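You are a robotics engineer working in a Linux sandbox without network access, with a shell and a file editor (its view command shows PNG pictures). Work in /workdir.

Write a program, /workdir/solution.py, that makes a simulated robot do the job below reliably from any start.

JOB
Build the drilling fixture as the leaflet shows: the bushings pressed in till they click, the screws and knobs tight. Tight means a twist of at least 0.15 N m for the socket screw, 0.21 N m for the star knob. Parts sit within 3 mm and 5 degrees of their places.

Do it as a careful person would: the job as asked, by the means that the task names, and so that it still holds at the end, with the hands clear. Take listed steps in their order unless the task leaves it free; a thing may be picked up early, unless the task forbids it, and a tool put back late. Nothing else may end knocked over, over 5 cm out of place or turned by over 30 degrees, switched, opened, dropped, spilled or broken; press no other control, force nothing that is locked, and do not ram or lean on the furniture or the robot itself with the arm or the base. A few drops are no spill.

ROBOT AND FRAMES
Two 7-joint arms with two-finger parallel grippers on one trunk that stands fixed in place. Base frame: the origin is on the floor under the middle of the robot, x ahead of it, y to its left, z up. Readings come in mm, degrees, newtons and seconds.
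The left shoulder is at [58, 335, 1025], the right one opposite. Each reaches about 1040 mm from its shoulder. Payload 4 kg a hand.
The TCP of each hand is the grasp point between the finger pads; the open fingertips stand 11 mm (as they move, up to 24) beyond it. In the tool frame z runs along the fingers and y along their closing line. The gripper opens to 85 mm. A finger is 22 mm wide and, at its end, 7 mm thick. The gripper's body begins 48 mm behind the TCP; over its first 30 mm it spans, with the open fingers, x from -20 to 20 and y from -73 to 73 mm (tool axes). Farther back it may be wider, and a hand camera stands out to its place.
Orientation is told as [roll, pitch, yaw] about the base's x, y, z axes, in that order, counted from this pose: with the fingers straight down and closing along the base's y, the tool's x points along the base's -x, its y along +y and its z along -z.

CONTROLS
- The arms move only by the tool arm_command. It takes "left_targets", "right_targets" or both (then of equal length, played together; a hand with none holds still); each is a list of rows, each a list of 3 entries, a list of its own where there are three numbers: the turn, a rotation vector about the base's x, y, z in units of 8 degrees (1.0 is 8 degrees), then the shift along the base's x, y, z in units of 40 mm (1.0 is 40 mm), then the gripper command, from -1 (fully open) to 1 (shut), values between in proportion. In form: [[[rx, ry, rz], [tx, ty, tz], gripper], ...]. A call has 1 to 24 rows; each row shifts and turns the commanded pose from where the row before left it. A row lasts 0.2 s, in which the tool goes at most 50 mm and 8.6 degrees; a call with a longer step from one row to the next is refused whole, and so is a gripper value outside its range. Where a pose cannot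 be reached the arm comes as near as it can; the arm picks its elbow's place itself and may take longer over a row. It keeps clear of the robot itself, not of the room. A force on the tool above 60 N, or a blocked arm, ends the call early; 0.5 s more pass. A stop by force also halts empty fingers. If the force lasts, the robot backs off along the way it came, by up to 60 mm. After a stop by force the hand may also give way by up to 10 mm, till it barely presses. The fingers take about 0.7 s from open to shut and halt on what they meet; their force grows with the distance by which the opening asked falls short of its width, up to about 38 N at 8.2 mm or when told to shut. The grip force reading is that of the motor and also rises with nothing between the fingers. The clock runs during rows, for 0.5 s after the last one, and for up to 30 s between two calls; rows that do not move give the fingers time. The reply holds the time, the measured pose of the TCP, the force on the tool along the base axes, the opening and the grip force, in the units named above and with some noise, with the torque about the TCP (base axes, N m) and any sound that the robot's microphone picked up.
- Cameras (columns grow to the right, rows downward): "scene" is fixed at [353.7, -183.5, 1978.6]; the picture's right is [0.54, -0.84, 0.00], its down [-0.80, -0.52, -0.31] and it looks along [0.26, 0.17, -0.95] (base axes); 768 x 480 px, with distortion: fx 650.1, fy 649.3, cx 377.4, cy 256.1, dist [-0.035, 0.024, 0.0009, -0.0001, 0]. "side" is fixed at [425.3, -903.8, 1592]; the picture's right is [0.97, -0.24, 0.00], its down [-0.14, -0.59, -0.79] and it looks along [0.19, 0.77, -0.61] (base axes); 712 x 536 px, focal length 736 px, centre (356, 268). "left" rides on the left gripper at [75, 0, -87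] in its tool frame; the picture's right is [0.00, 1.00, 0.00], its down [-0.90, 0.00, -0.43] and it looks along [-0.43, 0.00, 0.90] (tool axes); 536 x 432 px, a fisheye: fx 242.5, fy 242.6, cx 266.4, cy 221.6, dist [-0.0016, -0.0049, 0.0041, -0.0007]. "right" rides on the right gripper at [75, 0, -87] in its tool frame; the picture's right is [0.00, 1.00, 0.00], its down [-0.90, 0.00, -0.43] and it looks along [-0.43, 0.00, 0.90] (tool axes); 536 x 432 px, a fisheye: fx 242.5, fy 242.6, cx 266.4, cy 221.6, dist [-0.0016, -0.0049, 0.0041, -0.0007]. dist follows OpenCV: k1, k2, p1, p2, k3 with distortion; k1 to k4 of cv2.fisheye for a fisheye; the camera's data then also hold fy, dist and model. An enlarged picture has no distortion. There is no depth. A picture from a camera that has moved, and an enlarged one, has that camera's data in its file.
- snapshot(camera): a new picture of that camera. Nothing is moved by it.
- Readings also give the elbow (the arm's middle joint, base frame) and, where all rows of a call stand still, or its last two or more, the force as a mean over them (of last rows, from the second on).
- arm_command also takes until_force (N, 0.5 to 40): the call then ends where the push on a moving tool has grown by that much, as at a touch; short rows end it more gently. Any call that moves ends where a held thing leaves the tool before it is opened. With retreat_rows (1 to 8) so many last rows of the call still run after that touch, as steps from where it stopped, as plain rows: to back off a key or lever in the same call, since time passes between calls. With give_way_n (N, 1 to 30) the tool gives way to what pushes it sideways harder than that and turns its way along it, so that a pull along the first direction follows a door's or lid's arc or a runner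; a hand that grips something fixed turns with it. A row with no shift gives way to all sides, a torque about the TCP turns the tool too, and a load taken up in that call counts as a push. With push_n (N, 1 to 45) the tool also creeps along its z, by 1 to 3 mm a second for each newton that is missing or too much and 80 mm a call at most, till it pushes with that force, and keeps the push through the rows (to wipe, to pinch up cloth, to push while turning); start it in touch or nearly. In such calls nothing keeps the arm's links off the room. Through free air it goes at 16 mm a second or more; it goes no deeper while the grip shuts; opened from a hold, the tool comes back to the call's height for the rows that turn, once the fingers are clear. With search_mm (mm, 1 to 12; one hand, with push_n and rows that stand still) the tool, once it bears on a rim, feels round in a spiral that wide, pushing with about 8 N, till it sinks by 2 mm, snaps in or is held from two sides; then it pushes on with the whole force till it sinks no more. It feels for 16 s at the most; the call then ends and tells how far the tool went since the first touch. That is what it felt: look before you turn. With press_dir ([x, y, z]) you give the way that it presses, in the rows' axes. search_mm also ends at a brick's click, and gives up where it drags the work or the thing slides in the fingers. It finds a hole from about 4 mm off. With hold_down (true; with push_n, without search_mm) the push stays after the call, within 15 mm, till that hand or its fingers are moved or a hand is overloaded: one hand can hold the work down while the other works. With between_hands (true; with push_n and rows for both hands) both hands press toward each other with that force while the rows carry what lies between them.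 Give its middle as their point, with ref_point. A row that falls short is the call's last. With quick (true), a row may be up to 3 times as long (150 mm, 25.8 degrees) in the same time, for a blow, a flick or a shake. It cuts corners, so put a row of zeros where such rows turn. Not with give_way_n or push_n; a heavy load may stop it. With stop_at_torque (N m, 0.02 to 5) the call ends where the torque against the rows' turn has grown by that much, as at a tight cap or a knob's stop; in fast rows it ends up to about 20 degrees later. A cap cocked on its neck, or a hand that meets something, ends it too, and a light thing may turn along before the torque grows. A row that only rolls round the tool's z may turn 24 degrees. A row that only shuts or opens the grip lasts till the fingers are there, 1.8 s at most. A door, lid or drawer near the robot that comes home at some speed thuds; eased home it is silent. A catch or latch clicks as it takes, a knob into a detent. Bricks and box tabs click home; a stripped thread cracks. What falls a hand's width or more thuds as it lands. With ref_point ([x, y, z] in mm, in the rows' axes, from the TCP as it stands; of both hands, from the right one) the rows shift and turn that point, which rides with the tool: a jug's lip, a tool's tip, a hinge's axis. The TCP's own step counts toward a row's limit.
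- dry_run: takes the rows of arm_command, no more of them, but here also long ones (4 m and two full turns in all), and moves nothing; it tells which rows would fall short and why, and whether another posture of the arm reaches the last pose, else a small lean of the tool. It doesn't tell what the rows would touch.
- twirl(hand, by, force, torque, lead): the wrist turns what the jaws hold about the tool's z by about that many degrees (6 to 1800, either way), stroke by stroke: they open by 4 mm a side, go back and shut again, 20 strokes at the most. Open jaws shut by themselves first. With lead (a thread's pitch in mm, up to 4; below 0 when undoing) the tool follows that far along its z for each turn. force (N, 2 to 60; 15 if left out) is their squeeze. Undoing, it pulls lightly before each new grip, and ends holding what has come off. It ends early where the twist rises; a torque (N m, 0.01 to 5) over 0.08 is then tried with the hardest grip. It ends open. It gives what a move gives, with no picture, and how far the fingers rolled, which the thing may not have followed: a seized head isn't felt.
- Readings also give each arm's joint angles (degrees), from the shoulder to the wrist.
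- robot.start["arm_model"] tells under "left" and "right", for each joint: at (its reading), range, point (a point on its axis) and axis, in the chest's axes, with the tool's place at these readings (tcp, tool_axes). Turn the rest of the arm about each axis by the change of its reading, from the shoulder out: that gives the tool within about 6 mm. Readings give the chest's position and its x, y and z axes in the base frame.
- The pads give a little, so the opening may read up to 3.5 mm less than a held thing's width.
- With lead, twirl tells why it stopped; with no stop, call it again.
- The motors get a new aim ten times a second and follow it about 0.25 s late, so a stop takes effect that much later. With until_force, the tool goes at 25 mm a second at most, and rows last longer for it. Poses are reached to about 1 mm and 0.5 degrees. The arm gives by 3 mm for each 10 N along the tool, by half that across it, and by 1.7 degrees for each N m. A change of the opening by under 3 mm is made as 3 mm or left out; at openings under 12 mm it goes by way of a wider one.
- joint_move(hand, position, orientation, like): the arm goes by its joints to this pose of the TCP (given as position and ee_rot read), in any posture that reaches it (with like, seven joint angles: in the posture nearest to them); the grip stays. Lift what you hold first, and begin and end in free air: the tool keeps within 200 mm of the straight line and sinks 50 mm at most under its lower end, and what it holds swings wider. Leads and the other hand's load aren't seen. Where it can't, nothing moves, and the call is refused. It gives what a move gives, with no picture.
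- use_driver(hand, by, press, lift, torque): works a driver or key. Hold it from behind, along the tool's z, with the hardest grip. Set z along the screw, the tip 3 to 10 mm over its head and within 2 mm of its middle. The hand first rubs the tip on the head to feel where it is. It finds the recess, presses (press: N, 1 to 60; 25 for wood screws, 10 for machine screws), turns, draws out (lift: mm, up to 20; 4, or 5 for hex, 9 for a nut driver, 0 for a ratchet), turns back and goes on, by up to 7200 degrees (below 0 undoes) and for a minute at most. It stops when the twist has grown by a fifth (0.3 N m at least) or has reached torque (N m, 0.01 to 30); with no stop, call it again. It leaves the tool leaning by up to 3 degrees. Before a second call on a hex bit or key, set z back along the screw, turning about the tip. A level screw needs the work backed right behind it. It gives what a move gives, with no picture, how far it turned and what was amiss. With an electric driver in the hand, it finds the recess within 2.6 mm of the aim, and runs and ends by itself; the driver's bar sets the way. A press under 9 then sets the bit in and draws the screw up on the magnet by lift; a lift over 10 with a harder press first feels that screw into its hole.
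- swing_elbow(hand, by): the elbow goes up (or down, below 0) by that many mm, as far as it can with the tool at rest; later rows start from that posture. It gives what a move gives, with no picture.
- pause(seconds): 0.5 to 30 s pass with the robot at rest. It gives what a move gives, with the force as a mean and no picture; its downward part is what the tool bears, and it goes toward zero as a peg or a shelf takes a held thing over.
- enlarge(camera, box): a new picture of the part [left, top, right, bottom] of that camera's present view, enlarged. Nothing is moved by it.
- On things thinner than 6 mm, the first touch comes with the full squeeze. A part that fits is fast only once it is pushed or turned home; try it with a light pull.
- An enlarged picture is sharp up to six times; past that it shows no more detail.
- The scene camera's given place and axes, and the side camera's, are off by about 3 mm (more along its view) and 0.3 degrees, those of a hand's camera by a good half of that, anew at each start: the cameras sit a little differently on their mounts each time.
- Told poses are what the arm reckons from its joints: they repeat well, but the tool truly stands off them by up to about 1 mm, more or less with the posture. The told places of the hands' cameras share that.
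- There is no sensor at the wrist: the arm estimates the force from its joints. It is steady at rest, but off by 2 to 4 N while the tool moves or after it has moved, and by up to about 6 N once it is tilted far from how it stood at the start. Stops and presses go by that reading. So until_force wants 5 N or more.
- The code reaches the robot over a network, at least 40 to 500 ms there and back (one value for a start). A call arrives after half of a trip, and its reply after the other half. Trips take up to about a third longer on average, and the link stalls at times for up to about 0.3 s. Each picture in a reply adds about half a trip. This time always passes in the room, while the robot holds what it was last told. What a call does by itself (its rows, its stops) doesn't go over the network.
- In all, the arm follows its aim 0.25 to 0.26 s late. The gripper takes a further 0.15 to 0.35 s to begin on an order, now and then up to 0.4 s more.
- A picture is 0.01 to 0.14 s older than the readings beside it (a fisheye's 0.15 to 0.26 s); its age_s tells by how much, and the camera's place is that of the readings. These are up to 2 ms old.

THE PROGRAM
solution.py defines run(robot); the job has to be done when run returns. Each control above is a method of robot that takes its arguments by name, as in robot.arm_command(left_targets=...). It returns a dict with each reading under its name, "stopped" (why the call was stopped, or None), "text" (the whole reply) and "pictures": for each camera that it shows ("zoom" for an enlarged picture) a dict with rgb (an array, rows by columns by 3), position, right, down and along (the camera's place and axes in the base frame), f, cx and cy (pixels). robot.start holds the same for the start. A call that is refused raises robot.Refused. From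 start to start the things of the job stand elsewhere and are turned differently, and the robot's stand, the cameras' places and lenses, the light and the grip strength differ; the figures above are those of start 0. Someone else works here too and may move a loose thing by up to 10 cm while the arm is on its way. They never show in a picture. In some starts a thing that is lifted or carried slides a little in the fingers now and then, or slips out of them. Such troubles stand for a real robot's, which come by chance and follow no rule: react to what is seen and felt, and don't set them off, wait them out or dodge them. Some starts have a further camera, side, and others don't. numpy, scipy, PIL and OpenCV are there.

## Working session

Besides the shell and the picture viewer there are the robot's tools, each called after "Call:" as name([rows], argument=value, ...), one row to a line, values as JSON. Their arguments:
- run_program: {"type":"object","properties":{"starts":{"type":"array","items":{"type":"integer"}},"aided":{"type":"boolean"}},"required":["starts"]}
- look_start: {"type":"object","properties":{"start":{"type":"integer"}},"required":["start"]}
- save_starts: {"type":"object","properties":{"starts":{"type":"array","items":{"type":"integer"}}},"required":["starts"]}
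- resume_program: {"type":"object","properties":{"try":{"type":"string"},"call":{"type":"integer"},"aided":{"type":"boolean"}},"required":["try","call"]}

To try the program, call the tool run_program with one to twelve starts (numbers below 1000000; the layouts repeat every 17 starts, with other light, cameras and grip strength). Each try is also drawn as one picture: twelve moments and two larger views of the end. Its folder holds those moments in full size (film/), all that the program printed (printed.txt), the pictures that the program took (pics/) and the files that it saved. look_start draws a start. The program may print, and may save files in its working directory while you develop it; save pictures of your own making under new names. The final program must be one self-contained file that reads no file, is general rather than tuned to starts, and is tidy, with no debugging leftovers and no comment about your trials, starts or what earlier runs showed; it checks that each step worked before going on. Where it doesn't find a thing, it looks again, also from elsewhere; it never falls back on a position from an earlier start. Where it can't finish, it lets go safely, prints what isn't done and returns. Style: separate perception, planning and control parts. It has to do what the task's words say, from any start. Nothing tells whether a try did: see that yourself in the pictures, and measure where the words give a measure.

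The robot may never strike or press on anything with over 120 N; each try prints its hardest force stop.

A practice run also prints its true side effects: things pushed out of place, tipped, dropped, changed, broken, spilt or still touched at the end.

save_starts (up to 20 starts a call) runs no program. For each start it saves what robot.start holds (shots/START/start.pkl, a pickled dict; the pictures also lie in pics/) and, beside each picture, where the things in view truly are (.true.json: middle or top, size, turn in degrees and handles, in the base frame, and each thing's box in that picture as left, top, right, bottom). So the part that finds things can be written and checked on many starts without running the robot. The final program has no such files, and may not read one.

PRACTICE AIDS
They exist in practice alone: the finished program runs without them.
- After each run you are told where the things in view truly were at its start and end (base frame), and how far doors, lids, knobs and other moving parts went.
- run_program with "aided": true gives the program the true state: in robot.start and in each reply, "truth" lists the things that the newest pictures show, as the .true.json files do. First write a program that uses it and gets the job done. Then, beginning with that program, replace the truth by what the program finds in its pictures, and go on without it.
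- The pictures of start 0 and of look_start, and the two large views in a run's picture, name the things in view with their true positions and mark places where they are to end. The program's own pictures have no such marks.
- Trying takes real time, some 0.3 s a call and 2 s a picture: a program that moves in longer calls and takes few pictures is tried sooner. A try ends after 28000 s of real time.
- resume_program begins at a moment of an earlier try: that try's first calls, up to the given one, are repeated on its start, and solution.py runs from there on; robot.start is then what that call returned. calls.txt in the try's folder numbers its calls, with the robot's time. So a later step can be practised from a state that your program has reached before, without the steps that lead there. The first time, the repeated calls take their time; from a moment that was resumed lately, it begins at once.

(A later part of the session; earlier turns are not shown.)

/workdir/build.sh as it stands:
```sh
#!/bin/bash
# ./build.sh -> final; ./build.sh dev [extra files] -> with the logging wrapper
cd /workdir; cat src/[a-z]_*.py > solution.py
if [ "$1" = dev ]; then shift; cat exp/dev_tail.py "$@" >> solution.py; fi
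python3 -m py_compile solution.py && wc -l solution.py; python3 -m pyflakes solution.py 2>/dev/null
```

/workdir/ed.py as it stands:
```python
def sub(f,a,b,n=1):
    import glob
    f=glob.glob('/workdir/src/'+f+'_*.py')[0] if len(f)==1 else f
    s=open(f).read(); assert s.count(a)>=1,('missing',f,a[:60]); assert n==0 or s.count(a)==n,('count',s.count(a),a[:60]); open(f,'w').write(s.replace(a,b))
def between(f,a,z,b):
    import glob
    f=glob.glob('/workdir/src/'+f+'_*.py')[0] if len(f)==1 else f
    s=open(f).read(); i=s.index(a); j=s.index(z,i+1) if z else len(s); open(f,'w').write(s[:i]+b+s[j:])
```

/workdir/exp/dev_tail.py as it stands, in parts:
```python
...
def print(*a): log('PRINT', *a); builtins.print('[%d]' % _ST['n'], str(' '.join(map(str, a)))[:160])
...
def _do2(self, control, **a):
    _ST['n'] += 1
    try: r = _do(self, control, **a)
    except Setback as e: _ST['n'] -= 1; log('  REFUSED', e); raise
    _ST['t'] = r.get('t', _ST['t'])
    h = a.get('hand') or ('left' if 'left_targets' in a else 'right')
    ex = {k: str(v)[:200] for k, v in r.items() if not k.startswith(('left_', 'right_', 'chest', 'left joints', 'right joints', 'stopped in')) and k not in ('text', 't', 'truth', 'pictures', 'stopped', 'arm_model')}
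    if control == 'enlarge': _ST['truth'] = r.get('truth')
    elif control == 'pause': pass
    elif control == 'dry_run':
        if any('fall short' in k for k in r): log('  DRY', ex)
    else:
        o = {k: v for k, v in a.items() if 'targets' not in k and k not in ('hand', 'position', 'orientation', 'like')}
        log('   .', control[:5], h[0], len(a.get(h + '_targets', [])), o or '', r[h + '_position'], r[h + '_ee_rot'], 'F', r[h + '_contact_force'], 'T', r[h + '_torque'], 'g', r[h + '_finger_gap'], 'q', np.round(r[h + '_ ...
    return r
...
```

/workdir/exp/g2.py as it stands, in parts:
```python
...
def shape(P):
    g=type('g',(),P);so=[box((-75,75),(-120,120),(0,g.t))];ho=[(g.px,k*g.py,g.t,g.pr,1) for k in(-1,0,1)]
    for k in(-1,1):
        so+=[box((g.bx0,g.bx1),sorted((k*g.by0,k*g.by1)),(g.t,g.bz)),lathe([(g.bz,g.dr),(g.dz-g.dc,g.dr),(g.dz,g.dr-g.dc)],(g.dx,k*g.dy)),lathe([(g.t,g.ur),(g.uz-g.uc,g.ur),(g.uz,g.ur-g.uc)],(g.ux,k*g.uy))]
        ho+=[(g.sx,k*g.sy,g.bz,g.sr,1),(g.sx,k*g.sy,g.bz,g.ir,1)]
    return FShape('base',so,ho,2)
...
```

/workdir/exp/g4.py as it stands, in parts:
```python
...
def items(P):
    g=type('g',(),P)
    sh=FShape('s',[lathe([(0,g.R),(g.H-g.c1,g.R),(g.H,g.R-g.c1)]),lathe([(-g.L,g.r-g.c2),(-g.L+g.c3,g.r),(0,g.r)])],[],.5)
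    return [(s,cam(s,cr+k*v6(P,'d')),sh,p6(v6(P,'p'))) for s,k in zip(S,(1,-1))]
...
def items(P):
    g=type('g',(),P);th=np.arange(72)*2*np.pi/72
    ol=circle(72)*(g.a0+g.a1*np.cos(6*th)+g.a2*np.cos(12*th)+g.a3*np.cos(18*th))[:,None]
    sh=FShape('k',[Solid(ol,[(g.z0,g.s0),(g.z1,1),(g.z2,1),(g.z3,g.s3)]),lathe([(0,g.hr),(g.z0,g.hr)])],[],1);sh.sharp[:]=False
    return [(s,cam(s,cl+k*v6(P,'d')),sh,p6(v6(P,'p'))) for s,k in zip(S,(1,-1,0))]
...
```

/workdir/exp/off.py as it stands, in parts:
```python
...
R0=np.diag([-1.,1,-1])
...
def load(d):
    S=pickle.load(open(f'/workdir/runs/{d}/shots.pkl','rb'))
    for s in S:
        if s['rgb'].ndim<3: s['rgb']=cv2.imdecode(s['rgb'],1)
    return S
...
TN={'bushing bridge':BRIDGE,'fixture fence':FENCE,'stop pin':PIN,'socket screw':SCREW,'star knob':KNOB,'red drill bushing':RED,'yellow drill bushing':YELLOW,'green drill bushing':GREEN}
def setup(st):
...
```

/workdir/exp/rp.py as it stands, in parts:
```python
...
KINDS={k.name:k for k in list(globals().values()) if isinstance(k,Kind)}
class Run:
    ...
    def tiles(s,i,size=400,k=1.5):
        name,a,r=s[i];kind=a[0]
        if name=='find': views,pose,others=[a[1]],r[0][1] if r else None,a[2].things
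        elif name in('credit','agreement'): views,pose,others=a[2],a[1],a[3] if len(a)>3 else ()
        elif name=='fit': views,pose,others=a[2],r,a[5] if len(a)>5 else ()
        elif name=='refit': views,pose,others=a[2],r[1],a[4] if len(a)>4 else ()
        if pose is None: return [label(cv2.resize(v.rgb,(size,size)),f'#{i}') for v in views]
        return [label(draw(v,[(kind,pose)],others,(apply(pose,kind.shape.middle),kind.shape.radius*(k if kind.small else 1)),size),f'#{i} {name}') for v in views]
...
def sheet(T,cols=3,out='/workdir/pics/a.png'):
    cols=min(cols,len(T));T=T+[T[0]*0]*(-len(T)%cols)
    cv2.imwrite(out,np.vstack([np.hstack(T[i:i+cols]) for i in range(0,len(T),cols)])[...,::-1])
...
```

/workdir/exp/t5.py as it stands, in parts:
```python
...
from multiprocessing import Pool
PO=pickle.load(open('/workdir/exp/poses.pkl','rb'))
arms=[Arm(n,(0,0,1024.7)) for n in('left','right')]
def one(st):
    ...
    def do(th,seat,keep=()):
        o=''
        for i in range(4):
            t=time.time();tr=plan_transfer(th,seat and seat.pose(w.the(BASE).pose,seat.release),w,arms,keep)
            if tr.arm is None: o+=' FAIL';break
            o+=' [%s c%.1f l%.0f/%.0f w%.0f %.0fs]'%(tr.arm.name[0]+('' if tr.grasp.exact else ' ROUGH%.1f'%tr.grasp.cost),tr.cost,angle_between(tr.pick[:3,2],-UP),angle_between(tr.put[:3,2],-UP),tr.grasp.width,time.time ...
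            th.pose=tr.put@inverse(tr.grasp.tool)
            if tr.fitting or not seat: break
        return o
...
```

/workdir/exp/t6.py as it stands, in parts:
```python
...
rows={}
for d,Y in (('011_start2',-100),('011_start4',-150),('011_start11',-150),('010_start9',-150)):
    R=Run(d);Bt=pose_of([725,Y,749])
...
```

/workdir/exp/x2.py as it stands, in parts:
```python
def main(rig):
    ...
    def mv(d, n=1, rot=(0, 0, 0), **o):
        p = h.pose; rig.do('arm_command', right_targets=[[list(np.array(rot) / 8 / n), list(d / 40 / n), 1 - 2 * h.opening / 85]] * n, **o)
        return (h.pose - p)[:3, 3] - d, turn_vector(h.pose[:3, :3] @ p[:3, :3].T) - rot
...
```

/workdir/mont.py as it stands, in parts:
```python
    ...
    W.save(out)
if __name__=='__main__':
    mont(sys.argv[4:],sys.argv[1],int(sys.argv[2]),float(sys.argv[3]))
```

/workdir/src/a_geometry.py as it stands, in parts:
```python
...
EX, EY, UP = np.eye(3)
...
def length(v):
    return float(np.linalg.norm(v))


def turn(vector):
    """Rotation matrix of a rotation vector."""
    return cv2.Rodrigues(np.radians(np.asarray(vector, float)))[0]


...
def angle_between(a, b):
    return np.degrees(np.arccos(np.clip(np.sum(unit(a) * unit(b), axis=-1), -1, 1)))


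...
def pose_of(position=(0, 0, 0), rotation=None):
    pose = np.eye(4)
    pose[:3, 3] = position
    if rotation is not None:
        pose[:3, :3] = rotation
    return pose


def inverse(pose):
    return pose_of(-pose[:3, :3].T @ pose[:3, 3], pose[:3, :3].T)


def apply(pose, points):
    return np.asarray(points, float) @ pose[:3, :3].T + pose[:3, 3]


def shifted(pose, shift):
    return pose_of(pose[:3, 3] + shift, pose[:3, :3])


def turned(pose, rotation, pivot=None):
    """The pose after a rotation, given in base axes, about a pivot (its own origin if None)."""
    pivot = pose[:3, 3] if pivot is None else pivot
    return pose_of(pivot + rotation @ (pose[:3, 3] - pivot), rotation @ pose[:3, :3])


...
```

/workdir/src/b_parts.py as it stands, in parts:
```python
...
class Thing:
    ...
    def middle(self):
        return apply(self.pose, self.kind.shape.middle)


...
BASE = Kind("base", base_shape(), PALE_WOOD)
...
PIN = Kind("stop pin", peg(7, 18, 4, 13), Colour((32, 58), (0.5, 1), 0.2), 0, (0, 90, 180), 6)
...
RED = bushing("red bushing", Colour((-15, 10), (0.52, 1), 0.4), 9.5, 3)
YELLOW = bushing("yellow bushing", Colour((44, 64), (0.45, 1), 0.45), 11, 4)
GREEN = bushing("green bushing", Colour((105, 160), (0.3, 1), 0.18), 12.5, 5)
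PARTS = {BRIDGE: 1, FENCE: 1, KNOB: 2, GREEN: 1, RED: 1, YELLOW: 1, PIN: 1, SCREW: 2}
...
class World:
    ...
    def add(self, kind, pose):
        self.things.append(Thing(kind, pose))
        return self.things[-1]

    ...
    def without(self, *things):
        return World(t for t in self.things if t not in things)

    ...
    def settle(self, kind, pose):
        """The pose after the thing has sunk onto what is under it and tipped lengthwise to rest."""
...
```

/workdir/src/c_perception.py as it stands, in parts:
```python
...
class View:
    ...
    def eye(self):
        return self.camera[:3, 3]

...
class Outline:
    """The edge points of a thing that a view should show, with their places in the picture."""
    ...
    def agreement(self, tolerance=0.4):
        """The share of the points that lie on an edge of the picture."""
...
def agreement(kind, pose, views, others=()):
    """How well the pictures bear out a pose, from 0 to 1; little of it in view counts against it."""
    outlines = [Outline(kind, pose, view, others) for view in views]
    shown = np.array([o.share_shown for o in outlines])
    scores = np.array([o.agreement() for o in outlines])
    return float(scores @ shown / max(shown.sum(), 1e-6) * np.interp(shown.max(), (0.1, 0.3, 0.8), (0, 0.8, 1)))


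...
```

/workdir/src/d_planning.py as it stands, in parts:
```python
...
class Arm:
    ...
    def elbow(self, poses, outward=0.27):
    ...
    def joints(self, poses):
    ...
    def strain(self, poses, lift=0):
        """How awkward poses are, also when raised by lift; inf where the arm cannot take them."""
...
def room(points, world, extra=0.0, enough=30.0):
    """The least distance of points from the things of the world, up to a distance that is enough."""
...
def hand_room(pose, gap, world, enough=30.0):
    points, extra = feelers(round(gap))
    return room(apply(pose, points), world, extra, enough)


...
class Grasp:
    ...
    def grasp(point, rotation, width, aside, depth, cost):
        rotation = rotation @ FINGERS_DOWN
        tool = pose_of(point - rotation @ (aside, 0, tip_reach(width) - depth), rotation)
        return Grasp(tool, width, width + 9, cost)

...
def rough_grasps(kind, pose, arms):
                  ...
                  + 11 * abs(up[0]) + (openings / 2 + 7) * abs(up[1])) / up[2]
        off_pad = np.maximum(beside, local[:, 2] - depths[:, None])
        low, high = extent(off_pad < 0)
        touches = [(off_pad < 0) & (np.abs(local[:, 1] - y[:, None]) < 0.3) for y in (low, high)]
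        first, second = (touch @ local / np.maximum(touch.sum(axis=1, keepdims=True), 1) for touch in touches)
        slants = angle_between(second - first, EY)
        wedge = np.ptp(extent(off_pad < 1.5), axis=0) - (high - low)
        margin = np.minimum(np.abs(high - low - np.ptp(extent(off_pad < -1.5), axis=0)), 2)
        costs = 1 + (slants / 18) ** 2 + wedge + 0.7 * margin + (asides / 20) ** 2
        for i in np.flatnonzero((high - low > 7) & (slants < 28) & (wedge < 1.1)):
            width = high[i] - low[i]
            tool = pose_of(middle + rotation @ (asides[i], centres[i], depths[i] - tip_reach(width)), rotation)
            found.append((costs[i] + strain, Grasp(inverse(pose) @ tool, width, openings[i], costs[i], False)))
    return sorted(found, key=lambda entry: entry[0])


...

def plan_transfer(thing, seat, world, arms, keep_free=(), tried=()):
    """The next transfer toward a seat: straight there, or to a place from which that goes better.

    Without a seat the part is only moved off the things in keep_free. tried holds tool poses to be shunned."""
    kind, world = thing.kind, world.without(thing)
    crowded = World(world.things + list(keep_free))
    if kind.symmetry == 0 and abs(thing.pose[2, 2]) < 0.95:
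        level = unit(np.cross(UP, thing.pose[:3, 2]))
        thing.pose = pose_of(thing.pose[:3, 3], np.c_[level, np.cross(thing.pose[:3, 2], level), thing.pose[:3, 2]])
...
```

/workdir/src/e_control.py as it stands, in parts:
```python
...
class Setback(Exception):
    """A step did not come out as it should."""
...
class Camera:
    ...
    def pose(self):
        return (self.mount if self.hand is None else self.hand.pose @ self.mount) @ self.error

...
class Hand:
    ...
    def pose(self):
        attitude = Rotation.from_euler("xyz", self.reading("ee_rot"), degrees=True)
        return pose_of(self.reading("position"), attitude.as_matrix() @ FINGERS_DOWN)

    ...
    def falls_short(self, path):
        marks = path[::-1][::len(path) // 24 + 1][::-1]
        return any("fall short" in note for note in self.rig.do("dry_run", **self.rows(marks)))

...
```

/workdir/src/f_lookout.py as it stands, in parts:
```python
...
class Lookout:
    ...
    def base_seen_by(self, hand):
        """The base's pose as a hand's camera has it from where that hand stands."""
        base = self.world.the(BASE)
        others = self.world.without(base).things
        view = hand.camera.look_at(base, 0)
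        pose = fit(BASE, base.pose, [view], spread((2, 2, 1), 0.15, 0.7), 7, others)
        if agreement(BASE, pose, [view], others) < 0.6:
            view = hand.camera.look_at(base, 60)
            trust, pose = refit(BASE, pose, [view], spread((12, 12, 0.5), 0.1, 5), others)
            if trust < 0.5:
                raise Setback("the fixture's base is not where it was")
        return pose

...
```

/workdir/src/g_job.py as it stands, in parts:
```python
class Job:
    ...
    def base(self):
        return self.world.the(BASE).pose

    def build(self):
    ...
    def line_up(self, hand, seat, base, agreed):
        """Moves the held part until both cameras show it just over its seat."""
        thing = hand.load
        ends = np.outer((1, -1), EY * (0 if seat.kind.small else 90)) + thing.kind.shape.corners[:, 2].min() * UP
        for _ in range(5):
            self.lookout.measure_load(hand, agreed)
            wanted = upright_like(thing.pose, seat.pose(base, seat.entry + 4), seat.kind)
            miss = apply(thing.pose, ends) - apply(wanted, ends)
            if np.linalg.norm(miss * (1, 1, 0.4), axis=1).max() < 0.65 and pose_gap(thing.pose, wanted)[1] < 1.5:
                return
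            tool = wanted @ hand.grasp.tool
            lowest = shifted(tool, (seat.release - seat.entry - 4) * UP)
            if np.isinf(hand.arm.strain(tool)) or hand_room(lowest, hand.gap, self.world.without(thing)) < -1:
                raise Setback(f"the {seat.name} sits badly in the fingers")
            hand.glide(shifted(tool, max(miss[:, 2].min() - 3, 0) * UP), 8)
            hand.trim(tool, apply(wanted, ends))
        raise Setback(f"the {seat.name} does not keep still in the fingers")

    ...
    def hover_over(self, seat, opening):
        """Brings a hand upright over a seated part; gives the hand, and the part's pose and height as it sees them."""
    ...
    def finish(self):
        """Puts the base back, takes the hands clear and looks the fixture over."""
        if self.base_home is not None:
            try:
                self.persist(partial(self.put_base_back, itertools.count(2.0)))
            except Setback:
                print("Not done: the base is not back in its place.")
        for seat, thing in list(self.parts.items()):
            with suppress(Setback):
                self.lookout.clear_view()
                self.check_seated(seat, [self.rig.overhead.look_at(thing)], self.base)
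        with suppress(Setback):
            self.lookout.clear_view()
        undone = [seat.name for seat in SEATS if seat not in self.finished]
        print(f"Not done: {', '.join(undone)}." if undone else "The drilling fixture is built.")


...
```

View /workdir/pics/a.png

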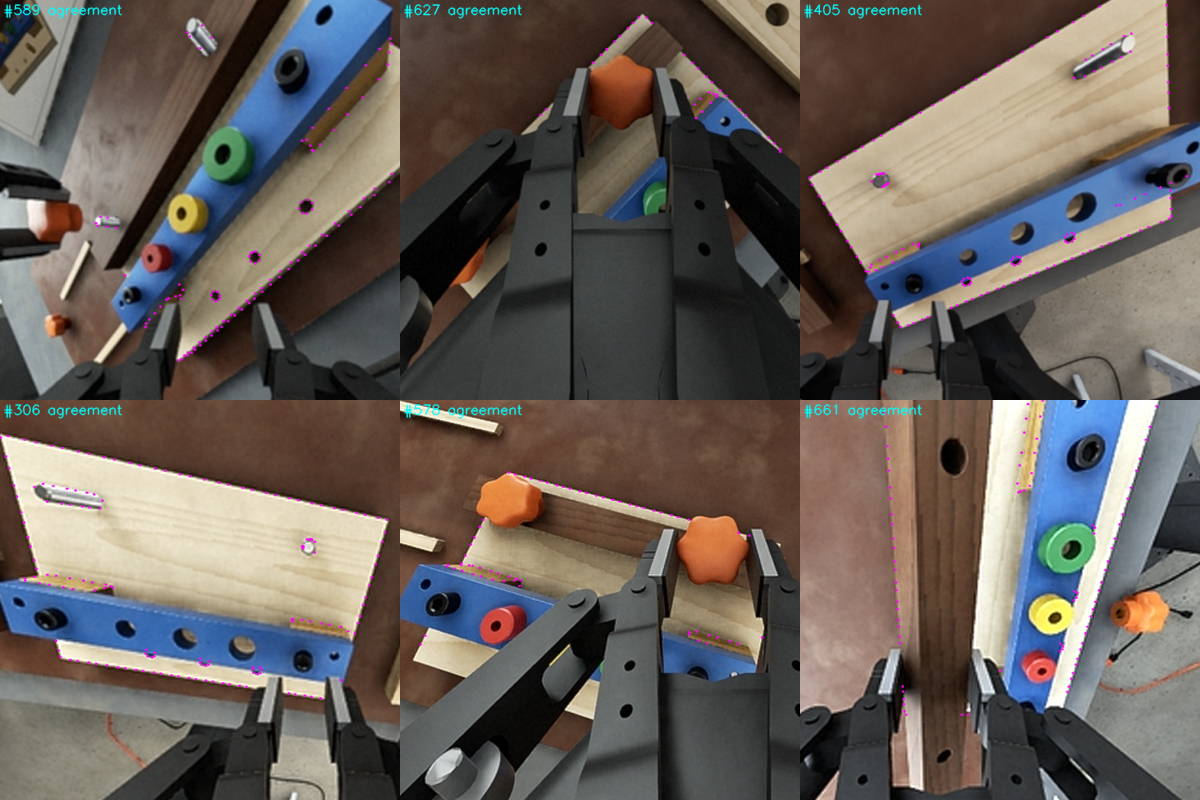

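```bash
cd /workdir; python3 - <<'E'
from ed import *
sub('f','''        if agreement(BASE, pose, [view], others) < 0.6:
            view''','''        outline = Outline(BASE, pose, view, others)
        if outline.share_shown < 0.08:
            return base.pose
        if outline.agreement() < 0.6:
            view''')
E
cat > exp/mock.py <<'E'
"""Whole job with ideal perception and kinematics only: python3 exp/mock.py [layouts]"""
exec(open('/workdir/exp/rp.py').read())
for f in sorted(glob.glob('/workdir/src/[e-g]_*.py')): exec(compile(open(f).read(),f,'exec'))
import builtins,traceback
def worlds():
    if os.path.exists('/workdir/exp/worlds.pkl'): return pickle.load(open('/workdir/exp/worlds.pkl','rb'))
    PO=pickle.load(open('/workdir/exp/poses.pkl','rb'));W={}
    for st in PO:
        w=setup(st)[3]
        for n,p in PO[st]: w.add(TN[n],p)
        W[st]=w
    for st,d in((2,'011_start2'),(4,'015_start4'),(9,'010_start9'),(11,'011_start11')):
        R=Run(d);W[st]=R[[r[0] for r in R.rec].index('plan_transfer')][1][2]
    W={s:[(t.kind.name,t.pose) for t in w.things] for s,w in W.items()};pickle.dump(W,open('/workdir/exp/worlds.pkl','wb'));return W
WS=worlds()
class Bot:
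    class Refused(Exception): pass
    def __init__(s): s.start=pickle.load(open('/workdir/shots/0/start.pkl','rb'));s.r=dict(s.start);s.width=0;s.rows=0
    def set(s,h,p):
        s.r=dict(s.r);s.r[h.name+'_position']=p[:3,3];s.r[h.name+'_ee_rot']=Rotation.from_matrix(p[:3,:3]@R0).as_euler('xyz',degrees=True)
        s.r[h.name+'_elbow']=h.arm.elbow(p,.6);s.r[h.name+'_joint angles']=h.arm.joints(p);return s.r
    def arm_command(s,**a):
        h=s.job.rig.hands['right_targets' in a];p=h.pose
        for r,t,g in a[h.name+'_targets']:
            assert length(r)*8<8.6 and length(t)*40<50;p=shifted(turned(p,turn(np.array(r)*8)),np.array(t)*40);s.rows+=1
        s.set(h,p);s.r[h.name+'_finger_gap']=(1-g)*42.5 if g<1 else s.width if h.gap>s.width else h.gap;return s.r
    def dry_run(s,**a): return {}
    def joint_move(s,**a): print('MEND');return s.r
def one(st,seed=0):
    out=[];globals()['print']=lambda *a:out.append(' '.join(map(str,a)))
    b=Bot();j=b.job=Job(b);w=j.world;L=j.lookout
    for n,p in WS[st]: w.add(KINDS[n],p.copy())
    rng=np.random.default_rng(seed)
    for t in [t for t in w.things if t.kind in PARTS] if seed else ():
        for _ in range(20):
            p=turned(shifted(t.pose,np.r_[rng.uniform(-70,70,2),0]),turn(rng.uniform(-30,30)*UP));o=w.without(t)
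            if t.kind in(RED,YELLOW,GREEN,PIN):
                if rng.random()<.6: break
                p=pose_of(p[:3,3],turn(rng.uniform(0,360)*UP)@turn(rng.choice(t.kind.tilts[1:])*EX))
            p=o.settle(t.kind,p)
            if room(apply(p,t.kind.shape.points)+3*UP,o)>1 and apply(p,t.kind.shape.points)[:,2].min()<751 and abs(p[2,2]-t.pose[2,2])<(2 if t.kind.small else .01): t.pose=p;break
    L.get_bearings=L.review=L.review_base=L.clear_view;L.measure=L.views_around;L.confirm=lambda *a:np.eye(4);L.measure_load=lambda *a:None
    L.base_seen_by=lambda h:j.base;L.pair_of_views=lambda *a:[];Camera.look=lambda s,*a:type('V',(),dict(eye=s.pose[:3,3]))
    L.seated=lambda seat,t,v,base:inverse(seat.pose(base))@t.pose
    def srch(k): raise Setback('lost '+k.name)
    L.search=srch
    def fasten(seat):
        b.width=0;j.hover_over(seat,20);t=j.parts[seat];t.pose=pose_of(seat.pose(j.base)[:3,3],t.pose[:3,:3]);j.finished.add(seat);return True
    j.tighten=j.press=fasten;n=[0]
    def pt(*a):
        t=time.time();tr=PT(*a);n[0]+=1
        if tr.arm: b.width=tr.grasp.width
        if n[0]%2==0 and (tr.cost>2 or not tr.fitting): print('  ',a[0].kind.name,a[0].middle.round(),'NONE' if not tr.arm else '%s c%.1f l%.0f/%.0f w%.0f %s %.0fs'%(tr.arm.name[0]+('' if tr.grasp.exact else ' ROUGH%.1f'%tr.grasp.cost),tr.cost,angle_between(tr.pick[:3,2],-UP),angle_between(tr.put[:3,2],-UP),tr.grasp.width,'fit' if tr.fitting else (tr.put@inverse(tr.grasp.tool))[:3,3].round(),time.time()-t))
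        return tr
    cache={}
    def PT(*a):
        if n[0]%2==0: cache[0]=PT0(*a)
        return cache[0]
    def ps(*a): b.width=32;return PS0(*a)
    def pp(*a): b.width=0;r=PP0(*a);print('   push',a[0].kind.name,a[1].round(),r is not None);return r
    globals().update(plan_transfer=pt,plan_slide=ps,plan_push=pp);t0=time.time()
    try: j.build()
    except Setback as e: print('GIVEUP',e)
    except Exception: print(traceback.format_exc()[-900:])
    j.finish()
    return f'== {st}/{seed} rows {b.rows} {time.time()-t0:.0f}s\n'+'\n'.join(o for o in out if 'is built' not in o and (not seed or not o.startswith('   ') or 'NONE' in o or 'push' in o))
PT0,PS0,PP0=plan_transfer,plan_slide,plan_push
def job(a): return one(*map(int,a.split('/')))
if __name__=='__main__':
    from multiprocessing import Pool
    with Pool(2) as Q:
        for o in Q.imap(job,sys.argv[1:] or [str(s) for s in sorted(WS)]): builtins.print(o.strip(),flush=True)
E
export OMP_NUM_THREADS=1; time timeout 570 python3 exp/mock.py
```

```text
== 0/0 rows 2568 31s
   socket screw [890. -52. 746.] r ROUGH2.5 c4.1 l32/17 w34 [590.   4. 757.] 0s
   socket screw [590.  -5. 755.] l c2.9 l44/40 w13 fit 0s
   socket screw [ 617. -113.  755.] r c4.3 l24/60 w13 fit 0s
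== 1/0 rows 2851 53s
   bridge [839. 224. 754.] l c1.1 l23/20 w32 [610.  35. 751.] 0s
   socket screw [ 540. -318.  751.] r c0.8 l8/15 w13 [ 636. -463.  757.] 0s
   socket screw [ 695. -401.  755.] r ROUGH1.7 c3.1 l18/16 w14 [590. -64. 757.] 0s
   socket screw [590. -55. 755.] r c2.9 l44/40 w13 fit 0s
   socket screw [ 640. -455.  755.] r c2.8 l45/40 w13 fit 0s
   star knob [ 614. -128.  762.] r c0.2 l10/10 w31 [ 650. -435.  751.] 0s
   fence [677. 233. 757.] l c3.4 l33/30 w28 fit 0s
== 2/0 rows 2486 28s
   bridge [615. 280. 756.] l c2.3 l23/20 w32 fit 0s
   socket screw [ 619. -168.  756.] r c3.0 l32/50 w13 fit 0s
   socket screw [ 617. -387.  756.] r c2.9 l33/50 w13 fit 0s
   star knob [556.  23. 763.] l c0.1 l9/10 w31 [592. 155. 753.] 0s
== 3/0 rows 2718 40s
   socket screw [ 568. -306.  755.] r ROUGH1.1 c1.5 l0/1 w35 [590.   4. 757.] 0s
   socket screw [590.  -5. 755.] l c2.9 l44/40 w13 fit 0s
   socket screw [ 896. -345.  746.] r ROUGH1.2 c2.3 l24/9 w35 [590. -14. 757.] 0s
   socket screw [590.  -5. 755.] r c2.9 l45/40 w13 fit 0s
== 4/0 rows 2511 36s
   bridge [715.  99. 763.] l c3.0 l30/30 w32 fit 0s
   socket screw [ 698. -419.  755.] r ROUGH1.2 c2.0 l24/6 w34 [590. -36. 758.] 0s
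   socket screw [590. -45. 755.] l c3.0 l44/40 w13 fit 0s
   socket screw [ 565. -429.  755.] r c4.5 l24/60 w13 fit 0s
== 5/0 rows 2634 44s
   socket screw [ 537. -166.  746.] r ROUGH1.2 c1.4 l0/1 w34 [590. -36. 757.] 0s
   socket screw [590. -45. 755.] l c3.1 l44/40 w13 fit 0s
   socket screw [ 618. -319.  755.] r c1.0 l16/15 w13 [590.  54. 757.] 0s
   socket screw [590.  45. 755.] l c2.8 l45/40 w13 fit 0s
== 6/0 rows 2543 33s
   bridge [774. 298. 756.] l c2.1 l15/20 w32 fit 0s
   socket screw [550. -62. 754.] r c2.4 l29/50 w13 fit 0s
   socket screw [ 817. -207.  755.] r ROUGH3.0 c4.5 l11/11 w34 [ 656. -327.  757.] 0s
   socket screw [ 660. -335.  755.] r c3.7 l24/60 w13 fit 0s
== 7/0 rows 2718 33s
   socket screw [622.  28. 755.] l c3.2 l24/60 w13 fit 0s
   socket screw [ 665. -210.  755.] r ROUGH1.1 c2.0 l11/10 w13 [590.   4. 757.] 0s
   socket screw [590.  -5. 755.] l c2.9 l44/40 w13 fit 0s
   fence [867. 170. 760.] l ROUGH2.0 c4.7 l21/21 w31 [610. 355. 751.] 0s
== 8/0 rows 2458 38s
   socket screw [ 595. -213.  755.] l c5.4 l34/50 w13 fit 0s
   socket screw [ 659. -305.  755.] r ROUGH1.1 c1.7 l0/0 w35 [590. -14. 757.] 0s
   socket screw [590.  -5. 755.] r c2.9 l44/40 w13 fit 0s
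   fence [843. 229. 751.] l c3.2 l30/30 w28 fit 0s
== 9/0 rows 2641 36s
   bridge [655. 200. 757.] r c2.6 l26/30 w32 fit 0s
   socket screw [857. -71. 755.] r c2.0 l26/25 w13 [595. 123. 758.] 0s
   socket screw [590. 115. 755.] l c2.6 l44/40 w13 fit 0s
   socket screw [ 584. -228.  755.] r c0.6 l4/5 w13 [ 646. -442.  758.] 0s
   socket screw [ 651. -435.  755.] r c2.8 l45/40 w13 fit 0s
== 10/0 rows 2525 22s
   bridge [612. 192. 755.] r c3.2 l10/10 w32 fit 0s
   socket screw [ 570. -110.  755.] r c3.8 l45/40 w13 fit 0s
   socket screw [ 623. -422.  755.] r c3.0 l45/40 w13 fit 0s
   star knob [906. -23. 755.] r ROUGH1.1 c3.5 l40/38 w37 [ 650. -424.  760.] 0s
   star knob [ 650. -435.  764.] r c2.4 l36/30 w36 fit 0s
== 11/0 rows 2625 44s
   bridge [ 867. -137.  756.] NONE
   socket screw [ 620. -198.  755.] r c0.5 l5/5 w13 [ 653. -451.  758.] 0s
   push base [-70.  -0.  -0.] True
   push bridge [-96.   2.  -0.] True
Setback: the fingers cannot get at the bridge.
   bridge [ 771. -135.  756.] r c2.2 l20/20 w32 fit 0s
   socket screw [ 604. -419.  755.] r c4.5 l26/60 w13 fit 0s
   socket screw [ 661. -455.  755.] r c5.1 l24/60 w13 fit 0s
== 12/0 rows 2857 43s
   bridge [767. 255. 753.] l c0.5 l3/0 w32 [600. 155. 751.] 0s
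   bridge [600. 155. 756.] r c2.5 l10/10 w32 fit 0s
   socket screw [ 861. -139.  755.] r c2.1 l26/25 w13 [594. 133. 757.] 0s
   socket screw [590. 125. 755.] l c2.6 l45/40 w13 fit 0s
   socket screw [ 584. -315.  755.] r ROUGH1.0 c1.2 l0/1 w35 [590. -36. 757.] 0s
   socket screw [590. -45. 755.] l c3.4 l44/40 w13 fit 0s
   star knob [ 610. -156.  761.] r c0.3 l10/10 w31 [ 650. -435.  751.] 0s
== 14/0 rows 2983 58s
   socket screw [851. -57. 755.] r ROUGH1.1 c2.1 l32/9 w34 [590.   4. 757.] 0s
   socket screw [590.  -5. 755.] l c3.1 l44/40 w13 fit 0s
   socket screw [ 717. -109.  755.] r ROUGH1.4 c1.9 l8/8 w34 [ 646. -227.  757.] 0s
   socket screw [ 650. -235.  755.] r c3.5 l34/50 w13 fit 0s
   star knob [581. 148. 761.] l c0.0 l0/0 w31 [710. 355. 751.] 0s
   star knob [507.  70. 756.] l c1.6 l2/24 w36 [710. 366. 760.] 0s
   star knob [710. 355. 764.] l c2.4 l35/30 w36 fit 0s
== 15/0 rows 2739 39s
   bridge [835. 281. 753.] l c2.8 l24/20 w32 [590. -95. 751.] 0s
   socket screw [ 856. -315.  755.] r ROUGH1.8 c2.8 l16/16 w34 [598.   9. 757.] 0s
   socket screw [590.   5. 755.] l c3.4 l24/60 w13 fit 0s
   socket screw [ 654. -383.  755.] r c4.4 l22/60 w13 fit 0s
== 16/0 rows 2692 39s
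   socket screw [ 855. -341.  755.] r ROUGH2.0 c3.4 l18/21 w14 [598.  49. 757.] 0s
   socket screw [590.  45. 755.] l c3.2 l25/60 w13 fit 0s
   socket screw [ 621. -373.  755.] r c4.2 l25/60 w13 fit 0s
   star knob [572. -45. 762.] r c0.5 l10/10 w31 [ 660. -385.  751.] 0s
real	5m33.939s
user	10m23.666s
sys	0m0.974s
```

```bash
cd /workdir; python3 - <<'E'
from ed import *
sub('g','''            if np.isinf(hand.arm.strain(tool)) or hand_room(lowest, hand.gap, self.world.without(thing)) < -1:''','''            if hand_room(lowest, hand.gap, self.world.without(thing)) < -1 or hand.falls_short([tool, lowest]):''')
sub('d','''costs = 1 + (slants / 18) ** 2 + wedge + 0.7 * margin + (asides / 20) ** 2''','''costs = (1 + (slants / 18) ** 2 + wedge + 0.7 * margin + (asides / 20) ** 2) * (0.8 + (high - low) / 60)''')
E
bash build.sh dev; nohup bash -c 'for i in $(seq 1 200); do echo "$(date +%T) $(free -m | sed -n 2p) | $(ps -eo rss,pcpu,comm --sort=-rss | sed -n 2,8p | tr -s " " | tr "\n" ";")"; sleep 60; done' > /tmp/mon.txt 2>&1 &
```

```text
2209 solution.py
```

Call:
run_program(starts=[17,19,20,22,24,28])

```text
start 17: the program ran to its end; ended at 2641 s after 1340 calls; force stops 0; side effects: none; picture: runs/016_start17/film.png
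truly, at the start (base frame, mm): bushing bridge middle [549.0, 48.0, 756.0], turned 86.0 degrees; fixture fence middle [622.0, 346.0, 757.0], turned 106.0 degrees; stop pin middle [747.0, -245.0, 773.0], turned -90.0 degrees; socket screw middle [617.0, -113.0, 754.0], turned -148.0 degrees; socket screw middle [891.0, -53.0, 745.0], turned -162.0 degrees; star knob middle [851.0, 196.0, 762.0], turned 81.0 degrees; star knob middle [720.0, 246.0, 762.0], turned -137.0 degrees; red drill bushing middle [705.0, -245.0, 770.0], turned -90.0 degrees; yellow drill bushing middle [610.0, -245.0, 770.0], turned -90.0 degrees; green drill bushing middle [657.0, -245.0, 770.0], turned -90.0 degrees; drilling fixture base middle [725.0, -50.0, 777.0], turned -90.0 degrees; t-handle hex key middle [760.0, -335.0, 812.0], turned -90.0 degrees
truly, at the end (base frame, mm): bushing bridge middle [706.0, -50.0, 796.0], turned -90.0 degrees; fixture fence middle [776.0, -51.0, 778.0], turned 90.0 degrees; stop pin middle [671.0, -94.0, 769.0], turned -38.0 degrees; socket screw middle [706.0, -130.0, 794.0], turned -80.0 degrees; socket screw middle [707.0, 30.0, 794.0], turned 90.0 degrees; star knob middle [776.0, -120.0, 802.0], turned 30.0 degrees; star knob middle [777.0, 20.0, 802.0], turned 167.0 degrees; red drill bushing middle [707.0, -12.0, 802.0], turned -49.0 degrees; yellow drill bushing middle [706.0, -50.0, 802.0], turned -74.0 degrees; green drill bushing middle [706.0, -88.0, 802.0], turned -57.0 degrees; hinge box middle [610.0, -685.0, 748.0], turned -6.0 degrees
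[286] Setback: the left screw does not keep still in the fingers.
[528] The left screw bears 0.26 N m.
[582] The right screw bears 0.19 N m.
[1052] The left knob bears 0.44 N m.
[1138] Setback: the right knob does not keep still in the fingers.
[1240] The right knob bears 0.45 N m.
[1340] The drilling fixture is built.
[1340] real 3431 cpu 172 sim 2637 MB 427

start 19: the program ran to its end; ended at 2349 s after 1040 calls; force stops 0; side effects: none; picture: runs/016_start19/film.png
truly, at the start (base frame, mm): bushing bridge middle [613.0, 281.0, 754.0], turned -140.0 degrees; fixture fence middle [715.0, 82.0, 767.0], turned 0.0 degrees; stop pin middle [747.0, -295.0, 773.0], turned -90.0 degrees; socket screw middle [618.0, -388.0, 754.0], turned -165.0 degrees; socket screw middle [619.0, -168.0, 754.0], turned 144.0 degrees; star knob middle [555.0, 23.0, 762.0], turned -76.0 degrees; star knob middle [793.0, 246.0, 762.0], turned -56.0 degrees; red drill bushing middle [705.0, -295.0, 770.0], turned -90.0 degrees; yellow drill bushing middle [610.0, -295.0, 770.0], turned -90.0 degrees; green drill bushing middle [657.0, -295.0, 770.0], turned -90.0 degrees; hinge box middle [610.0, -735.0, 748.0], turned -6.0 degrees; shelf pin box middle [715.0, -740.0, 749.0], turned 5.0 degrees
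truly, at the end (base frame, mm): bushing bridge middle [703.0, -99.0, 796.0], turned -90.0 degrees; fixture fence middle [773.0, -99.0, 778.0], turned -90.0 degrees; stop pin middle [668.0, -144.0, 769.0], turned -118.0 degrees; socket screw middle [704.0, -179.0, 794.0], turned -141.0 degrees; socket screw middle [703.0, -19.0, 794.0], turned -89.0 degrees; star knob middle [774.0, -168.0, 802.0], turned -150.0 degrees; star knob middle [773.0, -28.0, 802.0], turned -91.0 degrees; red drill bushing middle [703.0, -61.0, 802.0], turned -35.0 degrees; yellow drill bushing middle [703.0, -99.0, 802.0], turned -55.0 degrees; green drill bushing middle [704.0, -137.0, 802.0], turned -59.0 degrees
[360] The left screw bears 0.23 N m.
[408] The right screw bears 0.22 N m.
[800] The left knob bears 0.60 N m.
[909] The right knob bears 0.41 N m.
[1040] The drilling fixture is built.
[1040] real 3133 cpu 138 sim 2344 MB 404

start 20: the program ran to its end; ended at 2693 s after 1123 calls; force stops 0; side effects: none; picture: runs/016_start20/film.png
truly, at the start (base frame, mm): bushing bridge middle [582.0, -65.0, 756.0], turned 99.0 degrees; fixture fence middle [772.0, 73.0, 767.0], turned 167.0 degrees; stop pin middle [747.0, -295.0, 773.0], turned -90.0 degrees; socket screw middle [896.0, -344.0, 745.0], turned -8.0 degrees; socket screw middle [568.0, -307.0, 754.0], turned -180.0 degrees; star knob middle [746.0, 287.0, 753.0], turned 159.0 degrees; star knob middle [668.0, 205.0, 762.0], turned 3.0 degrees; red drill bushing middle [705.0, -295.0, 770.0], turned -90.0 degrees; yellow drill bushing middle [610.0, -295.0, 770.0], turned -90.0 degrees; green drill bushing middle [657.0, -295.0, 770.0], turned -90.0 degrees; t-handle hex key middle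 [760.0, -385.0, 812.0], turned -90.0 degrees; fixture parts board middle [715.0, -100.0, 769.0], turned -90.0 degrees; drilling fixture base middle [725.0, -100.0, 777.0], turned -90.0 degrees
truly, at the end (base frame, mm): bushing bridge middle [707.0, -99.0, 796.0], turned -90.0 degrees; fixture fence middle [777.0, -99.0, 778.0], turned 90.0 degrees; stop pin middle [671.0, -144.0, 769.0], turned -130.0 degrees; socket screw middle [707.0, -179.0, 794.0], turned 177.0 degrees; socket screw middle [706.0, -19.0, 794.0], turned 77.0 degrees; star knob middle [776.0, -29.0, 802.0], turned 76.0 degrees; star knob middle [777.0, -169.0, 802.0], turned -91.0 degrees; red drill bushing middle [706.0, -61.0, 802.0], turned -47.0 degrees; yellow drill bushing middle [707.0, -99.0, 802.0], turned -53.0 degrees; green drill bushing middle [707.0, -137.0, 802.0], turned -51.0 degrees
[484] The left screw bears 0.24 N m.
[539] The right screw bears 0.24 N m.
[931] The left knob bears 0.24 N m.
[1027] The right knob bears 0.63 N m.
[1123] The drilling fixture is built.
[1123] real 3409 cpu 184 sim 2686 MB 422

start 22: the program ran to its end; ended at 1879 s after 1148 calls; force stops 0; side effects: none; picture: runs/016_start22/film.png
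truly, at the start (base frame, mm): bushing bridge middle [822.0, 338.0, 747.0], turned 6.0 degrees; fixture fence middle [696.0, 119.0, 767.0], turned 169.0 degrees; stop pin middle [747.0, -245.0, 773.0], turned -90.0 degrees; socket screw middle [618.0, -319.0, 754.0], turned -143.0 degrees; socket screw middle [537.0, -166.0, 745.0], turned -21.0 degrees; star knob middle [850.0, 59.0, 762.0], turned 17.0 degrees; star knob middle [602.0, 363.0, 753.0], turned -113.0 degrees; red drill bushing middle [705.0, -245.0, 770.0], turned -90.0 degrees; yellow drill bushing middle [610.0, -245.0, 770.0], turned -90.0 degrees; green drill bushing middle [657.0, -245.0, 770.0], turned -90.0 degrees; t-handle hex key middle [760.0, -335.0, 812.0], turned -90.0 degrees; fixture parts board middle [715.0, -50.0, 769.0], turned -90.0 degrees; drilling fixture base middle [725.0, -50.0, 777.0], turned -90.0 degrees
truly, at the end (base frame, mm): bushing bridge middle [705.0, -50.0, 796.0], turned -90.0 degrees; fixture fence middle [696.0, 119.0, 767.0], turned 169.0 degrees; stop pin middle [747.0, -245.0, 773.0], turned -90.0 degrees; socket screw middle [704.0, -129.0, 805.0], turned 120.0 degrees; socket screw middle [705.0, 30.0, 801.0], turned 103.0 degrees; star knob middle [850.0, 59.0, 762.0], turned 17.0 degrees; star knob middle [602.0, 363.0, 753.0], turned -113.0 degrees; red drill bushing middle [705.0, -245.0, 770.0], turned -90.0 degrees; yellow drill bushing middle [610.0, -245.0, 770.0], turned -90.0 degrees; green drill bushing middle [657.0, -245.0, 770.0], turned -90.0 degrees; hinge box middle [610.0, -685.0, 748.0], turned -6.0 degrees
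[196] Setback: the socket screw cannot be pushed along.
[412] Setback: the right screw is not in its seat.
[573] Setback: no socket screw is to be seen.
[607] Setback: the socket screw is not where it was seen.
[769] Setback: no socket screw is to be seen.
[820] Setback: the socket screw is not where it was seen.
[983] Setback: no socket screw is to be seen.
[1143] Setback: no socket screw is to be seen.
[1143] Giving up: no socket screw is to be seen.
[1148] Not done: left screw, right screw, red bushing, yellow bushing, green bushing, fence, left knob, right knob, stop pin.
[1148] real 2126 cpu 377 sim 1878 MB 430

start 24: the program ran to its end; ended at 1982 s after 1060 calls; force stops 0; side effects: none; picture: runs/016_start24/film.png
truly, at the start (base frame, mm): bushing bridge middle [598.0, 332.0, 759.0], turned 131.0 degrees; fixture fence middle [867.0, 170.0, 760.0], turned -92.0 degrees; stop pin middle [747.0, -145.0, 773.0], turned -90.0 degrees; socket screw middle [665.0, -210.0, 754.0], turned -104.0 degrees; socket screw middle [621.0, 28.0, 754.0], turned -150.0 degrees; star knob middle [822.0, 368.0, 762.0], turned -50.0 degrees; star knob middle [732.0, 396.0, 762.0], turned 56.0 degrees; red drill bushing middle [705.0, -145.0, 770.0], turned -90.0 degrees; yellow drill bushing middle [610.0, -145.0, 770.0], turned -90.0 degrees; green drill bushing middle [657.0, -145.0, 770.0], turned -90.0 degrees; t-handle hex key middle [760.0, -235.0, 812.0], turned -90.0 degrees; fixture parts board middle [715.0, 50.0, 769.0], turned -90.0 degrees; drilling fixture base middle [725.0, 50.0, 777.0], turned -90.0 degrees
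truly, at the end (base frame, mm): bushing bridge middle [704.0, 48.0, 796.0], turned -90.0 degrees; fixture fence middle [679.0, 354.0, 760.0], turned -60.0 degrees; stop pin middle [747.0, -145.0, 773.0], turned -90.0 degrees; socket screw middle [705.0, -32.0, 794.0], turned 106.0 degrees; socket screw middle [704.0, 128.0, 794.0], turned 40.0 degrees; star knob middle [822.0, 368.0, 762.0], turned -49.0 degrees; star knob middle [732.0, 396.0, 762.0], turned 56.0 degrees; red drill bushing middle [704.0, 86.0, 802.0], turned -17.0 degrees; yellow drill bushing middle [704.0, 48.0, 802.0], turned -49.0 degrees; green drill bushing middle [704.0, 10.0, 802.0], turned -56.0 degrees; hinge box middle [610.0, -585.0, 748.0], turned -6.0 degrees
[435] The left screw bears 0.18 N m.
[501] The right screw bears 0.23 N m.
[770] Setback: the fingers cannot get at the fence.
[810] Setback: the fence cannot be pushed along.
[834] Setback: the fence cannot be pushed along.
[858] Setback: the fence cannot be pushed along.
[882] Setback: the fence cannot be pushed along.
[906] Setback: the fence cannot be pushed along.
[931] Setback: the fence cannot be pushed along.
[955] Setback: the fence cannot be pushed along.
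[955] Giving up: the fence cannot be pushed along.
[969] Setback: the fence cannot be pushed along.
[988] Setback: the fence cannot be pushed along.
[1060] Not done: fence, left knob, right knob, stop pin.
[1060] real 2944 cpu 313 sim 1980 MB 431

start 28: the program ran to its end; ended at 2498 s after 1204 calls; force stops 0; side effects: none; picture: runs/016_start28/film.png
truly, at the start (base frame, mm): bushing bridge middle [867.0, -137.0, 756.0], turned -91.0 degrees; fixture fence middle [715.0, 32.0, 767.0], turned 0.0 degrees; stop pin middle [747.0, -345.0, 773.0], turned -90.0 degrees; socket screw middle [604.0, -419.0, 754.0], turned -34.0 degrees; socket screw middle [620.0, -199.0, 754.0], turned -137.0 degrees; star knob middle [705.0, 170.0, 762.0], turned 10.0 degrees; star knob middle [669.0, 264.0, 753.0], turned 71.0 degrees; red drill bushing middle [705.0, -345.0, 770.0], turned -90.0 degrees; yellow drill bushing middle [610.0, -345.0, 770.0], turned -90.0 degrees; green drill bushing middle [657.0, -345.0, 770.0], turned -90.0 degrees; t-handle hex key middle [760.0, -435.0, 812.0], turned -90.0 degrees; fixture parts board middle [715.0, -150.0, 769.0], turned -90.0 degrees; drilling fixture base middle [725.0, -150.0, 777.0], turned -90.0 degrees
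truly, at the end (base frame, mm): bushing bridge middle [706.0, -148.0, 796.0], turned -90.0 degrees; fixture fence middle [776.0, -148.0, 778.0], turned 90.0 degrees; stop pin middle [670.0, -193.0, 769.0], turned -56.0 degrees; socket screw middle [706.0, -68.0, 794.0], turned -143.0 degrees; socket screw middle [706.0, -228.0, 794.0], turned -147.0 degrees; star knob middle [776.0, -218.0, 802.0], turned -35.0 degrees; star knob middle [776.0, -78.0, 802.0], turned -47.0 degrees; red drill bushing middle [706.0, -110.0, 802.0], turned -40.0 degrees; yellow drill bushing middle [706.0, -148.0, 802.0], turned -65.0 degrees; green drill bushing middle [706.0, -186.0, 802.0], turned -65.0 degrees
[152] Setback: the fingers cannot get at the bridge.
[526] The left screw bears 0.24 N m.
[571] The right screw bears 0.23 N m.
[1006] The left knob bears 0.46 N m.
[1106] The right knob bears 0.52 N m.
[1204] The drilling fixture is built.
[1204] real 3330 cpu 198 sim 2494 MB 435
```

```bash
cd /workdir; sed -n '5p;30p' /tmp/mon.txt | cut -c1-260; cp solution.py /tmp/sol_016.py; W=165 ./L 016_start22 383 412 a | grep -vE "agreement|>> (seated|measure_load)" | sed -E 's/ q \[[^]]*\]//' | tail -32
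```

```text
17:00:22 Mem:            3984        1547        2250          13         416        2437 | 267196 19.2 python3.13;266632 18.1 python3.13;266260 21.7 python3.13;259796 19.8 python3.13;251800 17.8 python3.13;251124 18.6 python3.13;25584 0.7 python3.13;
17:25:23 Mem:            3984        1324        2617          13         277        2660 | 260952 19.1 python3.13;247312 5.9 python3.13;219980 9.5 python3.13;208252 6.9 python3.13;190040 7.4 python3.13;189112 8.5 python3.13;25584 0.6 python3.13;
[383] #358 refit socket screw 0.89 [ 703.4 -129. 847.6] t2.3 y104.5 d[-0.9 1.26 0.62] a2.3
[385] . arm_c l 1 [699.5, -111.4, 859.7] [-1.2, 42.1, 104.1] F [2.5, -2.2, -1.1] g 12.7 
[386] . arm_c l 2 [699.9, -111.4, 849.3] [-1.2, 42.1, 104.2] F [2.1, -1.7, 0.4] g 12.7 
[387] . arm_c l 1 [699.8, -111.5, 849.2] [-1.2, 42.1, 104.2] F [2.1, -1.7, 0.4] g 12.7 
[390] #359 refit socket screw 0.84 [ 704.3 -130.3 834.1] t0.5 y104.7 d[ 0.41 -0.15 0.05] a0.5
[391] . arm_c l 12 uf11 [699.4, -112.2, 831.3] [-1.2, 42.1, 104.2] F [2.5, -0.9, 0.4] g 12.7 
[392] . arm_c l 1 [699.4, -112.2, 831.2] [-1.2, 42.1, 104.2] F [2.5, -1.0, -0.2] g 21.6 
[393] . arm_c l 7 [700.0, -111.7, 860.8] [-1.2, 42.1, 104.2] F [3.7, -1.7, -2.1] g 21.6 
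[396] #360 refit socket screw 0.34 [ 703.9 -130.2 805.4] t0.4 y97.1 d[ 0.1 0.1 -7.02] a7.5
[396] SEATED right screw None
[396] >> inspect right screw socket screw
[398] . arm_c l 24 [439.8, 375.2, 1009.8] [12.8, 3.7, -178.8] F [0.3, -1.7, -1.6] g 21.6 
[399] . arm_c l 11 [320.9, 599.9, 1079.2] [0.2, -0.2, -133.8] F [1.2, -1.6, -0.7] g 21.6 
[401] . arm_c r 22 [320.0, -600.0, 1079.4] [-0.4, 0.1, 134.3] F [1.7, -1.9, 0.5] g 21.6 
[403] #363 refit base 0.89 [724.9 -50.3 749.8] t0.0 y0.0 d[ 0.05 -0.14 0. ] a0.0
[405] . arm_c r 24 [682.5, -227.3, 874.6] [-2.5, 3.0, -165.1] F [0.7, 0.1, -0.5] g 21.6 
[409] . arm_c r 5 [639.1, -130.8, 885.3] [15.1, 14.0, -158.0] F [1.2, -0.9, -1.0] g 21.6 
[412] #366 fit base [725.4 -50.6 749.5] t0.1 y0.0 d[ 0.57 -0.46 -0.36] a0.1
[412] #367 refit socket screw 0.32 [ 705.6 -130.4 808.5] t0.7 y116.0 d[ 0.03 0.1 -3.92] a11.4
[412] SEATED right screw None
[412] PRINT Setback: the right screw is not in its seat.
[412] >> let_go
```

```bash
cd /workdir; export OMP_NUM_THREADS=1; cat > /tmp/b.py <<'E'
exec(open('/workdir/exp/rp.py').read())
R=Run('016_start22')
sheet(R.tiles(359,400,1.3)+R.tiles(360,400,1.3)+R.tiles(367,400,1.3))
E
python3 /tmp/b.py
```

```text
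(no output)
```

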